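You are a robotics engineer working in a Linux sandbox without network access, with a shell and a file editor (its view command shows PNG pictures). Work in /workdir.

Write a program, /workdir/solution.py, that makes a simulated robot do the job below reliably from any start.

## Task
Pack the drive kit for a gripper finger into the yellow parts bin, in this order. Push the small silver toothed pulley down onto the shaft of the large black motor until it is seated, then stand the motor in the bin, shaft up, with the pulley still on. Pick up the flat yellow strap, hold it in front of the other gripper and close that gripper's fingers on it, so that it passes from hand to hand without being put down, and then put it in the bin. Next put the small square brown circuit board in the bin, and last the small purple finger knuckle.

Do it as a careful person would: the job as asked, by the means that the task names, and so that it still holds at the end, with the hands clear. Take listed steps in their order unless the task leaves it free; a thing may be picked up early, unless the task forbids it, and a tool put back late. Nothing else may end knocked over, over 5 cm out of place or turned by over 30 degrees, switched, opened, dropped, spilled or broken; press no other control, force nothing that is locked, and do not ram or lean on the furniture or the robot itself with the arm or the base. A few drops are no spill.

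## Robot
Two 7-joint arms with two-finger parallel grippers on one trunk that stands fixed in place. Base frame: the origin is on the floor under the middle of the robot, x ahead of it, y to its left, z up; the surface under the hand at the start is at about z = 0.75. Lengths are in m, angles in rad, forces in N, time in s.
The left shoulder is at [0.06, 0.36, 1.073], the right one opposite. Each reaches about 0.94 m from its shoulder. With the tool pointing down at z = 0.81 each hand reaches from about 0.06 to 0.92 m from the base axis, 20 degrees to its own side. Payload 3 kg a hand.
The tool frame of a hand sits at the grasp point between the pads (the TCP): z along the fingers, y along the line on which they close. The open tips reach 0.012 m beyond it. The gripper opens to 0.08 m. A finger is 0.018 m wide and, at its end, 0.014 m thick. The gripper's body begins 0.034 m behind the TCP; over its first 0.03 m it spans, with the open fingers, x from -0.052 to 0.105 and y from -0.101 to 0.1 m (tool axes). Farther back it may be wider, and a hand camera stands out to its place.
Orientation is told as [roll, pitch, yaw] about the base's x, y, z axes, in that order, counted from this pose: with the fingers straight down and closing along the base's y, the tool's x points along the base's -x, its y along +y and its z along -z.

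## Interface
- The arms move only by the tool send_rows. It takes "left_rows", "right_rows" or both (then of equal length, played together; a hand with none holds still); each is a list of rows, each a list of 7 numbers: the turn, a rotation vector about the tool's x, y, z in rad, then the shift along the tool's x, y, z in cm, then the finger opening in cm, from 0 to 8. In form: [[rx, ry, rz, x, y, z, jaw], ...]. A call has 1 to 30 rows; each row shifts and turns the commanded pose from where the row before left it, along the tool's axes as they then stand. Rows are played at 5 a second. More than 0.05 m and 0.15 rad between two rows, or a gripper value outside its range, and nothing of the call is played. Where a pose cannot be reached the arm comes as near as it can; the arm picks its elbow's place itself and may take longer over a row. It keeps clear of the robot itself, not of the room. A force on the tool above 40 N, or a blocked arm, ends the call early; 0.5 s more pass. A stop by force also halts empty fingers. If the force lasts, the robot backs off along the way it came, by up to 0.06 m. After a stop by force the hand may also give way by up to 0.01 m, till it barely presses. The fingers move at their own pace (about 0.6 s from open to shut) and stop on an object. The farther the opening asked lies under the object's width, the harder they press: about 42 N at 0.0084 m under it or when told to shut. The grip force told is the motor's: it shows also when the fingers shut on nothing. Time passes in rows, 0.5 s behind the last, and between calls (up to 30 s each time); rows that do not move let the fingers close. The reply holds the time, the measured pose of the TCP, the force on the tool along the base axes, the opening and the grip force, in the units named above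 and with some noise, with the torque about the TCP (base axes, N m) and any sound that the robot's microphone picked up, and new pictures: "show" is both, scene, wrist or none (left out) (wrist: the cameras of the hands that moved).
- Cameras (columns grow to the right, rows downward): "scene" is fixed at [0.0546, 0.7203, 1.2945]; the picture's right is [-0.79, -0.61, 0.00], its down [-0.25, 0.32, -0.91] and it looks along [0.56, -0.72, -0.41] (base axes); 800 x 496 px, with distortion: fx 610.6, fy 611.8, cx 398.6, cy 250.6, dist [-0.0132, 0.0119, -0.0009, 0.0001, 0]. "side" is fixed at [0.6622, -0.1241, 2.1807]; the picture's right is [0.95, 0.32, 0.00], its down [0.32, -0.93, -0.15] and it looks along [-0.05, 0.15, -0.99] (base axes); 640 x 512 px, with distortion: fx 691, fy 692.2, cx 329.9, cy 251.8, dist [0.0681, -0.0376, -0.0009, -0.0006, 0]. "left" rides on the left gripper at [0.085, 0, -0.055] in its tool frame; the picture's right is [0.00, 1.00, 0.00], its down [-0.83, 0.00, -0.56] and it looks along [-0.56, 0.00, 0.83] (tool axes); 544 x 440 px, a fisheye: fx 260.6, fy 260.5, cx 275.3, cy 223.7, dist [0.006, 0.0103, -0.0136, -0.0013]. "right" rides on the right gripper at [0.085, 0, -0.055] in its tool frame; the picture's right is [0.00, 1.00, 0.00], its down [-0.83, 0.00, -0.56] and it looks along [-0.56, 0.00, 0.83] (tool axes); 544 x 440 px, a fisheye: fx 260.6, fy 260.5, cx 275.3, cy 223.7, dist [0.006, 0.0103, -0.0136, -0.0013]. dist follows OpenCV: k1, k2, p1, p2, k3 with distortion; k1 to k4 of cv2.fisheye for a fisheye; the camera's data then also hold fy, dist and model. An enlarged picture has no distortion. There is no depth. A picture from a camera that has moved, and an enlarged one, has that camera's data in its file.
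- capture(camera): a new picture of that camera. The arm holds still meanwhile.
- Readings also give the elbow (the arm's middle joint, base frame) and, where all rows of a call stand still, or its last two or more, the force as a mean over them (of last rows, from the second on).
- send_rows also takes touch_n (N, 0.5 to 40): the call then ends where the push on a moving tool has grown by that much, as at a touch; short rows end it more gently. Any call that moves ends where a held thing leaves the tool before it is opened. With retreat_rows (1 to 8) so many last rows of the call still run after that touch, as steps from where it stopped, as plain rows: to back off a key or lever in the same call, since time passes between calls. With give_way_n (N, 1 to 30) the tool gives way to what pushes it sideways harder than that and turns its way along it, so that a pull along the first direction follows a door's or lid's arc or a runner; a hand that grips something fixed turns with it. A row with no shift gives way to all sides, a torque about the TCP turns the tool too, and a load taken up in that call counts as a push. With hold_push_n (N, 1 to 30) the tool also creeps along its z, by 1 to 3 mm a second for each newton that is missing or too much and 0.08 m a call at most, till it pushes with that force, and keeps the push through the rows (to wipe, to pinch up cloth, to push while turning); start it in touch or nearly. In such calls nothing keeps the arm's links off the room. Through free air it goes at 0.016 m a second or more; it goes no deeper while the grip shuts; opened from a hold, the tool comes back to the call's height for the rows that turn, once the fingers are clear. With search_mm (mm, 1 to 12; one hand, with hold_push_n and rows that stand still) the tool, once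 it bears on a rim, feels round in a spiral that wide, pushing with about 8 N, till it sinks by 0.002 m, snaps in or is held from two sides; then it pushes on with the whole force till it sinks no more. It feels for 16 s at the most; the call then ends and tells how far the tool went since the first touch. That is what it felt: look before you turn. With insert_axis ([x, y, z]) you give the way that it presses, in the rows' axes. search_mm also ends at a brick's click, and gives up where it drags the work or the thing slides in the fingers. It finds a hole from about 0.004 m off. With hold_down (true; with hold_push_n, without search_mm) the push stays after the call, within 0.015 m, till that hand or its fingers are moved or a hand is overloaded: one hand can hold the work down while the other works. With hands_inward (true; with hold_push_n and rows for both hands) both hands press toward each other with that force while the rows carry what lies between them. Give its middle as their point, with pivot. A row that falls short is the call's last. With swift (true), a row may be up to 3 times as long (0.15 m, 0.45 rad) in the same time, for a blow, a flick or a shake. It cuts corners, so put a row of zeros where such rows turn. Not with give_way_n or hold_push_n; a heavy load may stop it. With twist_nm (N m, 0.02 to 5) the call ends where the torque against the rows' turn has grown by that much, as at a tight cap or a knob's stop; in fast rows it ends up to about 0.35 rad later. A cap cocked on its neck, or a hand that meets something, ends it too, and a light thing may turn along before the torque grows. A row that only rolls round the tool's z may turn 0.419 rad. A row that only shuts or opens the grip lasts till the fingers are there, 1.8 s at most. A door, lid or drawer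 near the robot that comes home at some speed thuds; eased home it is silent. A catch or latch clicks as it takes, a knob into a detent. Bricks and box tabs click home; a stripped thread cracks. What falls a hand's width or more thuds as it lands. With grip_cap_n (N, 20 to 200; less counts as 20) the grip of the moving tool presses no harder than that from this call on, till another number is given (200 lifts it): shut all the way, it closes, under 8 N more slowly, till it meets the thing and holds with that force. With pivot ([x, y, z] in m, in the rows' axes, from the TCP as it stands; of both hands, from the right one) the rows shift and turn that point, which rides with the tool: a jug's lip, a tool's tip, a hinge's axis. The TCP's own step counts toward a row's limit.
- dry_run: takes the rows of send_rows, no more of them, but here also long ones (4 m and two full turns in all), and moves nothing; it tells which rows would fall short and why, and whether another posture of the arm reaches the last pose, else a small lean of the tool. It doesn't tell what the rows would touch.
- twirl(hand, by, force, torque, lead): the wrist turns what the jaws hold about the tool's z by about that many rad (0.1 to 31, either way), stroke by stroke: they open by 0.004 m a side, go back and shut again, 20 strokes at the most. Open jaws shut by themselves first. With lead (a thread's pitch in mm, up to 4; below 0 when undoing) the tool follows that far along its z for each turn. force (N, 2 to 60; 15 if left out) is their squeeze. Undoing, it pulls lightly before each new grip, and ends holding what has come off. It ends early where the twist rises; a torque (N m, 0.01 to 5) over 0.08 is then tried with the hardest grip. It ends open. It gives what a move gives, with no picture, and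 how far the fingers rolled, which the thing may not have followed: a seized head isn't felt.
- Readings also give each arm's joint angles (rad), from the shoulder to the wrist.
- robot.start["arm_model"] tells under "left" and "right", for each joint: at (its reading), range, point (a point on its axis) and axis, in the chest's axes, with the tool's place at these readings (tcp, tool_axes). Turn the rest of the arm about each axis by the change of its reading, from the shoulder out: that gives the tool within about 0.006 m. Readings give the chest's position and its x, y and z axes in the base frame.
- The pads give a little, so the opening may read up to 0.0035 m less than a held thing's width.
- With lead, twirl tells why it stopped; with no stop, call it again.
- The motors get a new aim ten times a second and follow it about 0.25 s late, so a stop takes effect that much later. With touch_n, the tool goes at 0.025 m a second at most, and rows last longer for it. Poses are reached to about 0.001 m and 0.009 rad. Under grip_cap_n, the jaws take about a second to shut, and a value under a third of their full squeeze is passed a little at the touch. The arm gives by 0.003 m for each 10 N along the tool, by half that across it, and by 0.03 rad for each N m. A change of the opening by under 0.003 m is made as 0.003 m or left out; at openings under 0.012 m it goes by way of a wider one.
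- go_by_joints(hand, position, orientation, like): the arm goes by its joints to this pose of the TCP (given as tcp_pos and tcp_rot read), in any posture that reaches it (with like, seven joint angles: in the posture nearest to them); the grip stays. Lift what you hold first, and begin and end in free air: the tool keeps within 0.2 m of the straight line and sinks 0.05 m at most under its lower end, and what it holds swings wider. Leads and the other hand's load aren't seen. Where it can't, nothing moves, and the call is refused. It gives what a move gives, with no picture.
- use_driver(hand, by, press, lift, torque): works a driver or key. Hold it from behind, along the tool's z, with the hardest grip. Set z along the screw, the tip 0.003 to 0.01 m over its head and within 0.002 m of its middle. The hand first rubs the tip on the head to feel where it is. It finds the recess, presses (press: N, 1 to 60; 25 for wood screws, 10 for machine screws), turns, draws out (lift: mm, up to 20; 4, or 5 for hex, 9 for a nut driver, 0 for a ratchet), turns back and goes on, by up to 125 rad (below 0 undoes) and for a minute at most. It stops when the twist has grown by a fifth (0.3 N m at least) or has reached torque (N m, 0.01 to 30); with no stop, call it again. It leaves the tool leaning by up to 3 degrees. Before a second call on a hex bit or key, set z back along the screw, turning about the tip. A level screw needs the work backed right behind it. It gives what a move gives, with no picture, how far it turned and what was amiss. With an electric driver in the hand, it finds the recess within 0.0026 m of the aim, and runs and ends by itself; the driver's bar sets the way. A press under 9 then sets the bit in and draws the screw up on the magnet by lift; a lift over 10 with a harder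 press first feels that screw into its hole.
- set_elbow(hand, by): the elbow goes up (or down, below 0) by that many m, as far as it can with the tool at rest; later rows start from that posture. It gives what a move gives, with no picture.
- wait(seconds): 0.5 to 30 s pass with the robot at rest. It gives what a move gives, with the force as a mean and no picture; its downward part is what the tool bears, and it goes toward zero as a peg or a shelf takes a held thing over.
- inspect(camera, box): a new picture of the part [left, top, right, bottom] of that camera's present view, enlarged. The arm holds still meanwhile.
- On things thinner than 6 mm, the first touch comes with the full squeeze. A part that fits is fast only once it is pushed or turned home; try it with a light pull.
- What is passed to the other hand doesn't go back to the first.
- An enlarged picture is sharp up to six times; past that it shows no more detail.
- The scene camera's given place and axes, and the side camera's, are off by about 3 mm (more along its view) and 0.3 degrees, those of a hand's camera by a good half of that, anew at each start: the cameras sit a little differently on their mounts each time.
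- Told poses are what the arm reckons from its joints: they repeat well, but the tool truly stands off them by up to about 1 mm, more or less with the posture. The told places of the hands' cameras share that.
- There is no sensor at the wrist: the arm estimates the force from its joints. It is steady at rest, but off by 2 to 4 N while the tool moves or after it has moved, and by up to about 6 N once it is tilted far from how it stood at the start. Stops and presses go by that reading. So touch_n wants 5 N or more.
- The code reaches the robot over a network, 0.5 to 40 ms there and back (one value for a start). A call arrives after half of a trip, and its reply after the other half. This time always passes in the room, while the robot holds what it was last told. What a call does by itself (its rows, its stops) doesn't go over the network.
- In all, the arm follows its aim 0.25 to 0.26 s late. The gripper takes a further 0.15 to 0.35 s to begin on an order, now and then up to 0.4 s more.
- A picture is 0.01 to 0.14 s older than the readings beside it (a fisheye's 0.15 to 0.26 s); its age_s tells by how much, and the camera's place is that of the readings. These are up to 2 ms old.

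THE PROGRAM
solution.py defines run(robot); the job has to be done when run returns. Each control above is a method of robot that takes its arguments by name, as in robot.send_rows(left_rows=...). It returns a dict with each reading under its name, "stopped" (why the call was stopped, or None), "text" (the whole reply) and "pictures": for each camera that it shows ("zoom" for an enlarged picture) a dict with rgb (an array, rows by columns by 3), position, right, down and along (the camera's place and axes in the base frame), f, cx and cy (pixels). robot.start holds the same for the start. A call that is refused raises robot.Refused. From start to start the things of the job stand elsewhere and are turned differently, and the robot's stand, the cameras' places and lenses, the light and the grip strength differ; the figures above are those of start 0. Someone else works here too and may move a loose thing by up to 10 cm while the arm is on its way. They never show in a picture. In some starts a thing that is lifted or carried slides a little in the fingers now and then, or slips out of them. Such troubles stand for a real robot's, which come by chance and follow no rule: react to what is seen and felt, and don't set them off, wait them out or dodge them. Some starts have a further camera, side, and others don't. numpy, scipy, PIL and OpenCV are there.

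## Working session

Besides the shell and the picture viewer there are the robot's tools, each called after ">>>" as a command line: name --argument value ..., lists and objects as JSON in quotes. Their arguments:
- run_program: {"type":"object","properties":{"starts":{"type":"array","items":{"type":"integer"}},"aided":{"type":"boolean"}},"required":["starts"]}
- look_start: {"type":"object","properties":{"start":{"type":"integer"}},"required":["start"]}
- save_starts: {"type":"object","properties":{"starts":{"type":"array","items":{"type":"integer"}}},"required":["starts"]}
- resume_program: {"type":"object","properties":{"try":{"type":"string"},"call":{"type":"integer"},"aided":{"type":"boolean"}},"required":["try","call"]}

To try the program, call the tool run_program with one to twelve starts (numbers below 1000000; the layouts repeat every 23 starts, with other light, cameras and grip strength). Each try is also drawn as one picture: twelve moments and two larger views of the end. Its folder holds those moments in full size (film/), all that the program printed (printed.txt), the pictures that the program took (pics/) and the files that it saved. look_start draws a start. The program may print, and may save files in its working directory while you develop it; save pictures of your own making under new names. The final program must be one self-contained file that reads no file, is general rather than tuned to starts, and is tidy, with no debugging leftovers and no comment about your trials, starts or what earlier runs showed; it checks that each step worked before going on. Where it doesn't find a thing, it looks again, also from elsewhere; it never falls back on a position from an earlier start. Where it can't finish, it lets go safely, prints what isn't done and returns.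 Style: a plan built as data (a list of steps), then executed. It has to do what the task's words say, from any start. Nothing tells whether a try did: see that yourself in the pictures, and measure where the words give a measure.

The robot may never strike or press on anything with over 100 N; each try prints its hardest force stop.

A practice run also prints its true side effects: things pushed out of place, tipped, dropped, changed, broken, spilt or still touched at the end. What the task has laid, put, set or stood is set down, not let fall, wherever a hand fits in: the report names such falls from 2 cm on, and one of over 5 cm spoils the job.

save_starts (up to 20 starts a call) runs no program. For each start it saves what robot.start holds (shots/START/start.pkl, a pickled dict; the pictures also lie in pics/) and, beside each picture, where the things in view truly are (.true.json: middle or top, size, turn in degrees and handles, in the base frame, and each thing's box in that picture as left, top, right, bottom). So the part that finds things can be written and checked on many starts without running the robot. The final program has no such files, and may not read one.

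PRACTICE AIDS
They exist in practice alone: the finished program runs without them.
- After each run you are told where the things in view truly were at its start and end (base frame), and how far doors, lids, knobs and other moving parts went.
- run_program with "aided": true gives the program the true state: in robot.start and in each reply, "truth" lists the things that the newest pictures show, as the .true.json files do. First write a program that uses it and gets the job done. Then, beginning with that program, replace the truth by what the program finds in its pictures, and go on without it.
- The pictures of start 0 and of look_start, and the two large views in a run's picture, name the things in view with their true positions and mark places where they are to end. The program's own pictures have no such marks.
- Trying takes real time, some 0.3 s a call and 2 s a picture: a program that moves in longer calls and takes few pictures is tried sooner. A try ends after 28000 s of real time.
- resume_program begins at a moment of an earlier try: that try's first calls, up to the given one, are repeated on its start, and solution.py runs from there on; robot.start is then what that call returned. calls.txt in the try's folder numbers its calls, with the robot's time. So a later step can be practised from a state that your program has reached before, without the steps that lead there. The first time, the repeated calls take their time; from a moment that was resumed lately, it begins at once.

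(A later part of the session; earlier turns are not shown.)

```bash
cd /workdir; sed -n 1,520p solution.py
```

```text
"""Pack the drive kit for a gripper finger into the yellow parts bin.

The hand cameras first survey the bench, which gives a map of the obstacles and
the places of the parts. The steps of PLAN then run one after another. Each
looks again just before it acts, checks its result and is repeated if need be.

Frames are 4 x 4 matrices. A thing's own frame lies in the middle of its foot,
with z up and x along its length. Units are m, rad and N.
"""
import copy
import functools
import itertools

import cv2
import numpy as np
from scipy import ndimage, optimize, spatial
from scipy.spatial.transform import Rotation

PLAN = [
    ("survey the bench", "survey", ()),
    ("slide the pulley onto the motor's shaft", "slide_pulley_on", ()),
    ("press the pulley home", "press_pulley", ()),
    ("stand the motor in the bin", "pack", ("motor",)),
    ("pass the strap from hand to hand", "hand_over", ("strap",)),
    ("put the strap in the bin", "pack", ("strap",)),
    ("put the circuit board in the bin", "pack", ("board",)),
    ("put the knuckle in the bin", "pack", ("knuckle",)),
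]
ATTEMPTS = 8

TABLE = 0.75
SIZE = {
    "bin": (0.147, 0.232, 0.125),
    "motor": (0.057, 0.057, 0.051),
    "pulley": (0.0177, 0.0177, 0.016),
    "lying pulley": (0.016, 0.0177, 0.0177),
    "strap": (0.094, 0.018, 0.004),
    "board": (0.034, 0.040, 0.004),
    "knuckle": (0.032, 0.014, 0.012),
}
PULLEYS = ("pulley", "lying pulley")  # it is one of the two: on its hub, or on its side after a fall
BIN_FLOOR = 0.004
BIN_FRONT = 0.072      # height of the low wall, at the bin's -y end
PLATE_TOP = 0.0492     # the motor's grey face
BOSS_RADIUS = 0.0134   # the bright disc round the motor's shaft
BOSS_TOP = 0.0507
SEAT = 0.052           # height of the pulley's foot when it is home
SHAFT_TOP = 0.0672

# The room that each thing takes, as boxes (low corner, high corner).
BOXES = {name: [((-x / 2, -y / 2, 0), (x / 2, y / 2, z))] for name, (x, y, z) in SIZE.items()}
BOXES["motor"].append(((-0.009, -0.009, 0), (0.009, 0.009, SHAFT_TOP)))
BOXES["bin"] = [
    ((-0.075, -0.117, 0), (-0.070, 0.117, 0.125)),
    ((0.070, -0.117, 0), (0.075, 0.117, 0.125)),
    ((-0.075, 0.112, 0), (0.075, 0.117, 0.125)),
    ((-0.075, 0.102, 0.108), (0.075, 0.117, 0.125)),
    ((-0.075, -0.117, 0), (0.075, -0.111, BIN_FRONT)),
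    ((-0.075, -0.117, 0), (-0.061, -0.111, 0.125)),
    ((0.061, -0.117, 0), (0.075, -0.111, 0.125)),
]

FINGERTIP = 0.012  # how far the tips reach beyond the TCP
OPEN = 0.08
LINK = 0.06        # radius of the balls that stand for the forearm and the wrist
HOVER = 0.10       # height over a grasp from which the hand looks and descends
OFF_SHAFT = 0.08   # how far the hand rises once it has left the pulley on the shaft
APART = 0.09       # how far the hands draw back from each other when a thing passes between them
LOW = 0.04         # height at which a thing is shifted about on the bench
SHALLOW = 0.003    # a thing that lies less deep between the pads is gripped anew
DETOUR = 2.5       # cost of shifting a thing on the bench before it is taken for good
ROOMY = 0.025      # clearance wanted in free travel
TIGHT = 0.005      # least clearance accepted close to things

# Survey poses (x, |y|, z, yaw, pitch; in degrees), mirrored for the two hands.
SURVEY = [(0.36, 0.20, 1.28, 0, 0), (0.45, 0.60, 1.28, 0, 0), (0.64, 0.42, 1.28, 45, 0), (0.78, 0.40, 1.28, 170, 20),
          (0.76, 0.17, 1.28, 180, 20), (0.66, 0.18, 1.26, 100, 0), (0.50, 0.20, 1.30, 90, 0), (0.56, 0.17, 1.22, 0, 0)]
ELSEWHERE = (-0.03, 0.05, 0, -20, 0)  # added to them in every second survey
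PARK = (0.34, 0.46, 1.12)             # (x, |y|, z) of an idle hand
HOLD = (0.11, 0.20, 1.05)             # the same for one with a load, x counted from the bench's edge
MEETING = (0.11, 0, 1.02)             # where a thing passes from hand to hand, x counted likewise


class Trouble(Exception):
    """A step did not go as it should and has to be taken up again."""


# ---------------------------------------------------------------- geometry

FINGERS_DOWN = np.diag([-1.0, 1.0, -1.0, 1.0])


def frame(x=0.0, y=0.0, z=0.0, yaw=0.0, pitch=0.0, roll=0.0):
    result = np.eye(4)
    result[:3, :3] = Rotation.from_euler("xyz", (roll, pitch, yaw)).as_matrix()
    result[:3, 3] = x, y, z
    return result


def tool(*place, **turn):
    """A tool frame. At yaw 0 its camera is on the -x side; pitch raises the camera."""
    return frame(*place, **turn) @ FINGERS_DOWN


def raised(pose, height):
    return frame(z=height) @ pose


def inverse(pose):
    return np.linalg.inv(pose)


def about(point, motion):
    """A motion that turns about this point instead of the origin."""
    return frame(*point) @ motion @ inverse(frame(*point))


def alike(pose, other, distance, angle):
    return np.linalg.norm((pose - other)[:3, 3]) < distance and turn_between(pose, other) < angle


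def turn_between(pose, other):
    return Rotation.from_matrix(pose[:3, :3].T @ other[:3, :3]).magnitude()


def carry(pose, points):
    """Points given in a frame, as they lie in that frame's parent."""
    return np.asarray(points) @ pose[:3, :3].T + pose[:3, 3]


def yaw_of(pose):
    return np.arctan2(pose[1, 0], pose[0, 0])


def standing(pose, floor=TABLE):
    """The level frame on the floor under a pose."""
    return frame(*pose[:2, 3], floor, yaw=yaw_of(pose))


def grid(*axes):
    return np.stack(np.meshgrid(*axes, indexing="ij"), -1)


def prism(outline, y_range, spacing=0.008):
    """Points on the surface of a quadrilateral in (x, z) that is drawn out along y."""
    a, b, c, d = np.array(outline, float)
    lengths = np.linalg.norm([b - a, c - d], axis=1).max(), np.linalg.norm(d - a), np.ptp(y_range)
    share = grid(*[np.linspace(0, 1, int(np.ceil(n / spacing)) + 1) for n in lengths]).reshape(-1, 3)
    u, v, w = share[((share == 0) | (share == 1)).any(1)].T[..., None]
    xz = (1 - v) * (a + u * (b - a)) + v * (d + u * (c - d))
    return np.column_stack([xz[:, 0], y_range[0] + w * (y_range[1] - y_range[0]), xz[:, 1]])


def block(low, high, **options):
    outline = [(low[0], low[2]), (high[0], low[2]), (high[0], high[2]), (low[0], high[2])]
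    return prism(outline, (low[1], high[1]), **options)


def box_distance(points, low, high):
    outside = np.maximum(np.subtract(low, points), np.subtract(points, high))
    return np.linalg.norm(np.maximum(outside, 0), axis=-1)


SURFACE = {name: np.vstack([block(*box) for box in boxes]) for name, boxes in BOXES.items()}

GRIPPER = np.vstack([
    prism([(-0.020, -0.034), (0.020, -0.034), (0.032, -0.100), (-0.032, -0.100)], (-0.104, 0.104)),  # body
    block((-0.054, -0.018, -0.095), (-0.025, 0.018, -0.047)),                                        # its box
    prism([(0.099, -0.048), (0.114, -0.070), (0.092, -0.085), (0.076, -0.063)], (-0.014, 0.014)),    # camera
    prism([(0.028, -0.093), (0.088, -0.068), (0.088, -0.079), (0.028, -0.104)], (-0.005, 0.005)),    # its stalk
    block((-0.014, -0.104, -0.127), (0.014, 0.104, -0.100)),                                         # connector
    block((-0.044, -0.092, -0.155), (0.044, 0.092, -0.108)),                                         # flange
    block((-0.042, -0.042, -0.260), (0.042, 0.042, -0.160)),                                         # last joint
])


def hand_points(opening, load=None):
    """The surface of a hand in its tool frame, with the load (name, frame) that it holds."""
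    finger = np.vstack([block((-0.009, 0, -0.010), (0.009, 0.014, FINGERTIP)),
                        block((-0.0105, 0, -0.034), (0.0105, 0.026, -0.015))]) + (0, opening / 2, 0)
    held = [carry(load[1], SURFACE[load[0]])] if load else []
    return np.vstack([GRIPPER, finger, finger * (1, -1, 1), *held])


def grip_depth(load):
    """How far a load reaches in between the pads."""
    name, held = load
    points = carry(held, block(*BOXES[name][0], spacing=0.001))
    return FINGERTIP - points[abs(points[:, 0]) < 0.009, 2].min(initial=FINGERTIP)


# ---------------------------------------------------------------- the arms

class Arm:
    """One arm: its last readings, what it holds, and a model of its joints."""

    def __init__(self, name, start):
        model = start["arm_model"][name]
        chest = np.eye(4)
        chest[:3, :3], chest[:3, 3] = np.transpose(start["chest axes"]), start["chest position"]
        self.name, self.chest = name, chest[:3, 3]
        self.side = 1 if name == "left" else -1
        self.zero, self.range = np.array(model["at"]), np.array(model["range"])
        self.points = carry(chest, model["point"])
        self.axes = np.array(model["axis"]) @ chest[:3, :3].T
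        self.axes /= np.linalg.norm(self.axes, axis=1, keepdims=True)
        self.note(start)
        self.zero_pose = self.pose
        self.jaw = OPEN
        self.load = None
        self.tint, self.mount = None, np.zeros(3)

    def note(self, reply):
        """Take over the readings that a reply holds for this arm."""
        if f"{self.name}_tcp_pos" in reply:
            self.pose = tool(*reply[f"{self.name}_tcp_pos"], *reply[f"{self.name}_tcp_rot"][::-1])
            self.joints = np.array(reply[f"{self.name}_joint angles"])
            self.width = reply[f"{self.name}_grip_width"]

    def surface(self):
        return hand_points(max(self.jaw, self.width), self.load)

    def azimuth(self, position):
        return np.arctan2(position[..., 1] - self.points[0, 1], position[..., 0] - self.points[0, 0])

    def coordinates(self, poses):
        """Poses as (x, y, z, tilt about x, tilt about y, spin), the spin within the wrist's range."""
        turn = (poses @ FINGERS_DOWN)[..., :3, :3]
        axis = np.cross((0, 0, 1), turn[..., 2])
        angle = np.arccos(np.clip(turn[..., 2, 2], -1, 1))
        tilt = axis / np.sinc(angle / np.pi)[..., None]
        rest = Rotation.from_rotvec(-tilt).as_matrix() @ turn
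        middle = self.azimuth(poses[..., :3, 3]) + self.side * self.range[6].mean()
        spin = middle + (np.arctan2(rest[..., 1, 0], rest[..., 0, 0]) - middle + np.pi) % (2 * np.pi) - np.pi
        return np.concatenate([poses[..., :3, 3], tilt[..., :2], spin[..., None]], -1)

    def path(self, stops, stride=0.035):
        """The poses, a row apart, that lead through these coordinates, resting a row at each."""
        steps, last = [], self.coordinates(self.pose)
        for stop in stops:
            way = stop - last
            count = max(np.linalg.norm(way[:3]) / stride, (np.linalg.norm(way[3:5]) + abs(way[5])) / 0.12)
            if count > 0.01:
                steps += [*np.linspace(last, stop, int(np.ceil(count)) + 1)[1:], stop]
            last = stop
        steps = np.array(steps or [last])
        poses = np.tile(np.eye(4), (len(steps), 1, 1))
        tilt = Rotation.from_rotvec(np.pad(steps[:, 3:5], ((0, 0), (0, 1))))
        poses[:, :3, :3] = (tilt * Rotation.from_rotvec(np.outer(steps[:, 5], (0, 0, 1)))).as_matrix()
        poses[:, :3, 3] = steps[:, :3]
        return poses @ FINGERS_DOWN

    def forward(self, joints):
        """For rows of joint angles: a point on each joint's axis, the axes, and the tool frame."""
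        motion = np.tile(np.eye(4), (len(joints), 1, 1))
        points, axes = [], []
        for point, axis, angle in zip(self.points, self.axes, (joints - self.zero).T):
            points.append(motion[:, :3, :3] @ point + motion[:, :3, 3])
            axes.append(motion[:, :3, :3] @ axis)
            cross = np.cross(np.eye(3), axis)
            step = np.tile(np.eye(4), (len(joints), 1, 1))
            step[:, :3, :3] += np.sin(angle)[:, None, None] * cross + (1 - np.cos(angle))[:, None, None] * cross @ cross
            step[:, :3, 3] = point - step[:, :3, :3] @ point
            motion = motion @ step
        return np.stack(points, 1), np.stack(axes, 1), motion @ self.zero_pose

    def solve(self, joints, goals, rounds):
        """Move rows of joint angles toward their goals; also tells which have arrived."""
        for remaining in range(rounds, -1, -1):
            points, axes, poses = self.forward(joints)
            turn = Rotation.from_matrix(goals[:, :3, :3] @ poses[:, :3, :3].transpose(0, 2, 1)).as_rotvec()
            error = np.hstack([goals[:, :3, 3] - poses[:, :3, 3], 0.3 * turn])
            if not remaining:
                return joints, np.linalg.norm(error, axis=1) < 0.002
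            effect = np.concatenate([np.cross(axes, poses[:, None, :3, 3] - points), 0.3 * axes], 2)
            damped = effect.transpose(0, 2, 1) @ effect + 1e-4 * np.eye(6)
            step = (effect @ np.linalg.solve(damped, error[..., None]))[..., 0]
            step /= np.maximum(1, np.abs(step).max(1, keepdims=True) / 0.4)
            joints = np.clip(joints + step, self.range[:, 0] + 0.05, self.range[:, 1] - 0.05)

    def postures(self, goals):
        """Elbow-up joint angles for these poses, and their strain: 0 if easy, infinite if out of reach."""
        goals = np.array(goals)
        place = self.coordinates(goals)
        joints = np.tile((0, 0.3, 0, 1.9, 0, 0.9, 0.0), (len(goals), 1))
        joints[:, 0] = -self.side * self.azimuth(place)
        joints[:, 6] = joints[:, 0] + self.side * place[:, 5]
        joints, arrived = self.solve(joints, goals, 12)
        slack = np.minimum(joints - self.range[:, 0], self.range[:, 1] - joints).min(1)
        strain = np.maximum(0, 1 - slack / 0.5) + np.maximum(0, 1.1 - joints[:, 3]) * 2
        elbow_free = np.linalg.norm(self.forward(joints)[0][:, 3] - self.chest, axis=1) > 0.21
        return joints, np.where(arrived & elbow_free & (slack > 0.12) & (joints[:, 3] > 0.6), strain, np.inf)

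    def track(self, path):
        """The joint angles along a path from where the arm is, or None if it cannot follow."""
        joints, result = self.joints[None], []
        for pose in path:
            joints, arrived = self.solve(joints, pose[None], 3)
            if not arrived[0]:
                return None
            result.append(joints[0])
        return np.array(result)

    def forearm(self, joints):
        """For rows of joint angles, the middles of the balls that cover the forearm and the wrist."""
        points, axes, _ = self.forward(joints)
        elbow, wrist, across = points[:, 3], points[:, 5], axes[:, 5]
        line = [wrist + share * (elbow - wrist) for share in (0, 0.15, 0.3, 0.5, 0.7)]
        return np.stack(line + [p + s * 0.035 * across for p in line[:3] for s in (-1, 1)], 1)

    def distance(self, points):
        """How far these points are from the hand, its load and the forearm; infinite where they are far off."""
        parts = (carry(self.pose, self.surface()), 0), (self.forearm(self.joints[None])[0], LINK)
        return np.min([spatial.KDTree(middles).query(points, distance_upper_bound=0.1 + radius)[0] - radius
                       for middles, radius in parts], 0)


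# ---------------------------------------------------------------- pictures

FINGER_ROW = 285                # in a hand camera's whole picture, the fingers hide what is below this row
BODY_EDGE = (0.02, 0, -0.032)   # in the tool's frame: past this edge the gripper's body hides a load


def ramp(value, zero, one):
    return np.clip((value - zero) / (one - zero), 0, 1)


class View:
    """A hand camera's picture, whole or enlarged, with its colours taken relative to the bench's."""

    def __init__(self, picture, tint=None, correction=(0, 0, 0)):
        self.position = np.add(picture["position"], correction)
        self.axes = np.array([picture["right"], picture["down"], picture["along"]])
        self.f = picture["f"]
        self.scale = np.array([picture["f"], picture.get("fy", picture["f"])])
        self.centre = np.array([picture["cx"], picture["cy"]])
        self.fisheye = picture["dist"] if picture.get("model") == "fisheye" else None
        self.size = np.array(picture["rgb"].shape[1::-1])
        self.limit = self.size - 1 if self.fisheye is None else np.array([self.size[0] - 1, FINGER_ROW])
        smooth = cv2.GaussianBlur(picture["rgb"].astype(np.float32), (0, 0), 0.7)
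        red, green, blue = np.log(smooth + 4).transpose(2, 0, 1)
        if tint is None:
            pixels = self.project(grid(np.arange(0.45, 0.85, 0.01), np.arange(-0.4, 0.4, 0.01), [TABLE]))
            u, v = pixels[self.shows(pixels)].astype(int).T
            tint = np.median((red - green)[v, u]), np.median((blue - green)[v, u])
        self.tint = tint
        self.red, self.blue = red - green - tint[0], blue - green - tint[1]
        bench = (abs(self.red) < 0.05) & (abs(self.blue) < 0.12)
        self.light = green - np.median(green[bench] if bench.mean() > 0.05 else green)

    def project(self, points):
        x, y, z = np.moveaxis((points - self.position) @ self.axes.T, -1, 0)
        if self.fisheye is None:
            spread = 1 / np.maximum(z, 1e-4)
        else:
            radius = np.maximum(np.hypot(x, y), 1e-9)
            angle = np.arctan2(radius, z)
            spread = np.polyval([*self.fisheye[::-1], 1], np.minimum(angle, 1.3) ** 2) * angle / radius
        return self.centre + self.scale * np.stack([x * spread, y * spread], -1)

    def shows(self, pixels):
        """Whether these pixels lie in the picture, clear of the fingers."""
        return ((pixels >= 0) & (pixels <= self.limit)).all(-1)

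    def read(self, image, points):
        """The values of an image of this view where it shows these points; 0 outside it."""
        return sample(image, self.project(points))

    @functools.lru_cache(maxsize=32)
    def looks(self, kind):
        """How much each pixel has this kind of look, from 0 to 1 (but for "bright" and "dark")."""
        return LOOKS[kind](self.red, self.blue, self.light).astype(np.float32)


# Each look by a pixel's redness, blueness and lightness: logarithms, all 0 on the bare bench.
LOOKS = {
    "bench": lambda r, b, light: ramp(abs(r), 0.11, 0.05) * ramp(abs(b), 0.32, 0.18) * ramp(light, -0.9, -0.6),
    "shaded bench": lambda r, b, light: ramp(abs(r), 0.15, 0.07) * ramp(abs(b), 0.45, 0.25) * ramp(light, -1.3, -0.9),
    "yellow": lambda r, b, light: ramp(b, -0.15, -0.5) * ramp(abs(r), 0.25, 0.15) * ramp(light, -1.7, -1.2),
    "brown": lambda r, b, light: ramp(r, 0.035, 0.095) * ramp(b, 0.25, 0.1) * ramp(b, -0.6, -0.4),
    "purple": lambda r, b, light: ramp(b, 0.1, 0.45) * ramp(r + 0.2 * b, -0.1, 0.0),
    "grey": lambda r, b, light: ramp(r, -0.05, -0.19) * ramp(b, -0.05, 0.1),
    "silver": lambda r, b, light: ramp(r, -0.05, -0.19) * ramp(b, -0.05, 0.1) * ramp(light, -1.0, -0.6),
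    "bright": lambda r, b, light: light / 0.6,
    "dark": lambda r, b, light: -light / 0.6,
}


def sample(image, pixels):
    """An image's values at these pixels; 0 outside it."""
    return ndimage.map_coordinates(image, np.moveaxis(pixels[..., ::-1], -1, 0), order=1)


def mean_under(mask, image):
    """For each pixel, an image's mean under a mask that is centred there."""
    return cv2.filter2D(image, -1, mask / np.float32(mask.sum()), borderType=cv2.BORDER_CONSTANT)


def bench_extent(views):
    """The near and far corners (x, y) of the bench's top."""
    spots = grid(np.arange(0.1, 1.4, 0.01), np.arange(-1.2, 1.2, 0.01), [TABLE])[:, :, 0]
    votes = sum(view.read(view.looks("bench"), spots) for view in views) > len(views) / 4
    labels, _ = ndimage.label(ndimage.binary_opening(votes, np.ones((5, 5))))
    top = spots[labels == np.bincount(labels[labels > 0]).argmax()][:, :2]
    return top.min(0) + 0.01, top.max(0) - 0.01


# ---------------------------------------------------------------- finding things

def circle(radius, z, x=0.0, count=32):
    angles = np.arange(count) * 2 * np.pi / count
    return np.column_stack([x + radius * np.cos(angles), radius * np.sin(angles), np.full(count, z)])


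def corners(name):
    x, y, z = SIZE[name]
    return grid((-x / 2, x / 2), (-y / 2, y / 2), (0, z)).reshape(-1, 3)


MOTOR_PLATE = np.array([(sx * a, sy * b, PLATE_TOP) for sx in (-1, 1) for sy in (-1, 1)
                        for a, b in ((0.0277, 0.0195), (0.0195, 0.0277))])
PULLEY_TOP, PULLEY_BORE = circle(0.0087, 0.016), circle(0.004, 0.016)
PULLEY = np.vstack([PULLEY_TOP, circle(0.0087, 0)])
TOPPLED = frame(0.008, 0, 0.00885, pitch=-np.pi / 2)  # the pulley's frame in a lying one's: its teeth are toward -x
LYING_PULLEY = carry(TOPPLED, PULLEY)
STRAP = np.vstack([circle(0.004, z, x) + (0, y, 0)
                   for x in (-0.043, 0.043) for y in (-0.0047, 0.0047) for z in (0, 0.004)])
KNUCKLE = np.vstack([circle(0.007, z, x) for x in (-0.009, 0.009) for z in (0, 0.012)])

# The outlines by which a thing is measured on the bench: points whose hull shows in a picture, and the look inside it.
OUTLINES = {
    "bin": [(corners("bin"), "yellow")],
    "motor": [(MOTOR_PLATE, "grey"), (circle(BOSS_RADIUS, BOSS_TOP), "bright")],
    "pulley": [(PULLEY_TOP, "silver"), (PULLEY_BORE, "dark")],
    "lying pulley": [(LYING_PULLEY[LYING_PULLEY[:, 2] > 0.0135], "silver"), (LYING_PULLEY, None)],
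    "strap": [(STRAP, "yellow")],
    "board": [(np.clip(corners("board"), (-1, -1, 0.001), (1, 1, 0.003)), "brown")],
    "knuckle": [(KNUCKLE, "purple")],
}
# The edges by which it is measured between the fingers, whatever lies behind it.
EDGES = {
    "pulley": [PULLEY_TOP, PULLEY_BORE, PULLEY],
    "strap": [STRAP, STRAP, *[circle(0.0023, 0.004, x) for x in (-0.039, -0.0234, 0.0234, 0.039)]],
    "board": [np.maximum(corners("board"), (-1, -1, 0.0022))],
    "knuckle": [KNUCKLE, *[circle(0.0036, 0.012, x) for x in (-0.009, 0.009)]],
}
SYMMETRY = {"bin": 2, "motor": 4, "pulley": 36, "lying pulley": 1, "strap": 2, "board": 2, "knuckle": 2}


def spot(name, views, low, high, floor=TABLE):
    """Candidates for a thing between two corners (x, y), best first, as (score, frame).

    The views are laid over each other as seen from straight above, at the height of the thing's
    top; a candidate is where its shape has its colour within and bare bench round about.
    """
    points, kind = OUTLINES[name][0]
    cell = 0.004 if name == "bin" else 0.002
    height = BIN_FRONT - 0.01 if name == "bin" else points[:, 2].max()
    spots = grid(np.arange(low[0], high[0], cell), np.arange(low[1], high[1], cell), [floor + height])[:, :, 0]
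    count, own, around = np.zeros((3, *spots.shape[:2]), np.float32)
    for view in views:
        pixels = view.project(spots)
        shown = view.shows(pixels)
        count += shown
        own += shown * sample(view.looks(kind), pixels)
        around += shown * sample(view.looks("shaded bench"), pixels)
    own, around = (own, around) / np.maximum(count, min(3, len(views)))
    if name == "bin":
        own = ramp(own, 0.65, 0.9)  # its tall walls overlap only where it truly stands
    half = int(np.linalg.norm(points[:, :2], axis=1).max() / cell) + 9
    yaws = np.arange(0, 2 * np.pi / SYMMETRY[name] - 1e-6, np.pi / 18)
    scores = []
    for yaw in yaws:
        shape = np.zeros((2 * half + 1, 2 * half + 1), np.uint8)
        hull = cv2.convexHull((carry(frame(yaw=yaw), points)[:, 1::-1] / cell + half).round().astype(np.int32))
        outside = ndimage.distance_transform_edt(cv2.fillConvexPoly(shape, hull, 1) == 0)
        ring = (outside > 2) & (outside < 7)
        scores.append((mean_under(shape, own) - mean_under(ring, own)) * (0.3 + 0.7 * mean_under(ring, around)))
    best = np.max(scores, 0)
    peaks = np.argwhere((best == ndimage.maximum_filter(best, half)) & (best > 0.08))
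    found = [(best[i, j], frame(*spots[i, j, :2], floor, yaws[np.argmax(np.array(scores)[:, i, j])])) for i, j in peaks]
    return sorted(found, key=lambda candidate: -candidate[0])[:4]


def contrast(view, points, kind, band):
    """How clearly a view shows the hull of these points as an edge, judged over a band that wide.

    The inside should have this kind of look; without a kind, any change of colour counts.
    """
    hull = cv2.convexHull(view.project(points).astype(np.float32))[:, 0].astype(float)
    sides = np.roll(hull, -1, 0) - hull
    lengths = np.linalg.norm(sides, axis=1) + 1e-9
    along = (np.arange(96) + 0.5) / 96 * lengths.sum()
    side = np.searchsorted(np.cumsum(lengths), along)
    direction = sides[side] / lengths[side, None]
    edge = hull[side] + direction * (along - (np.cumsum(lengths) - lengths)[side])[:, None]
    reach = max(1.5, band * view.f / np.linalg.norm(points.mean(0) - view.position))
    outward = direction[:, ::-1] * (1, -1) * reach * np.array([0.2, 0.6, 1.0])[:, None, None]
    images = [view.looks(kind)] if kind else [view.light, view.red, view.blue]
    steps = np.array([(sample(image, edge - outward) - sample(image, edge + outward)).mean(0) for image in images])
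    step = steps[0] if kind else np.tanh(np.linalg.norm(steps.T * (2, 4, 3), axis=1))
    shown = view.shows(edge - outward[-1]) & view.shows(edge + outward[-1])
    return np.clip(step, -1, 1) * shown, shown


def match(name, views, pose, band):
    """How well the views show the thing's outlines at this pose, from 0 to 1."""
    parts = [contrast(view, carry(pose, points), kind, band) for view in views for points, kind in OUTLINES[name]]
    steps, shown = np.sum(parts, (0, 2))
    return steps / max(shown, 48 * len(OUTLINES[name]))


def climb(score, starts, bands):
    """The lengths that make score(lengths, band) highest, as (score, lengths).

    They are sought from the best few starts, and from the coarse bands to the fine.
    """
    results = []
    for best in sorted(np.array(starts, float), key=lambda start: score(start, bands[0]))[-3:]:
        for band in bands:
```

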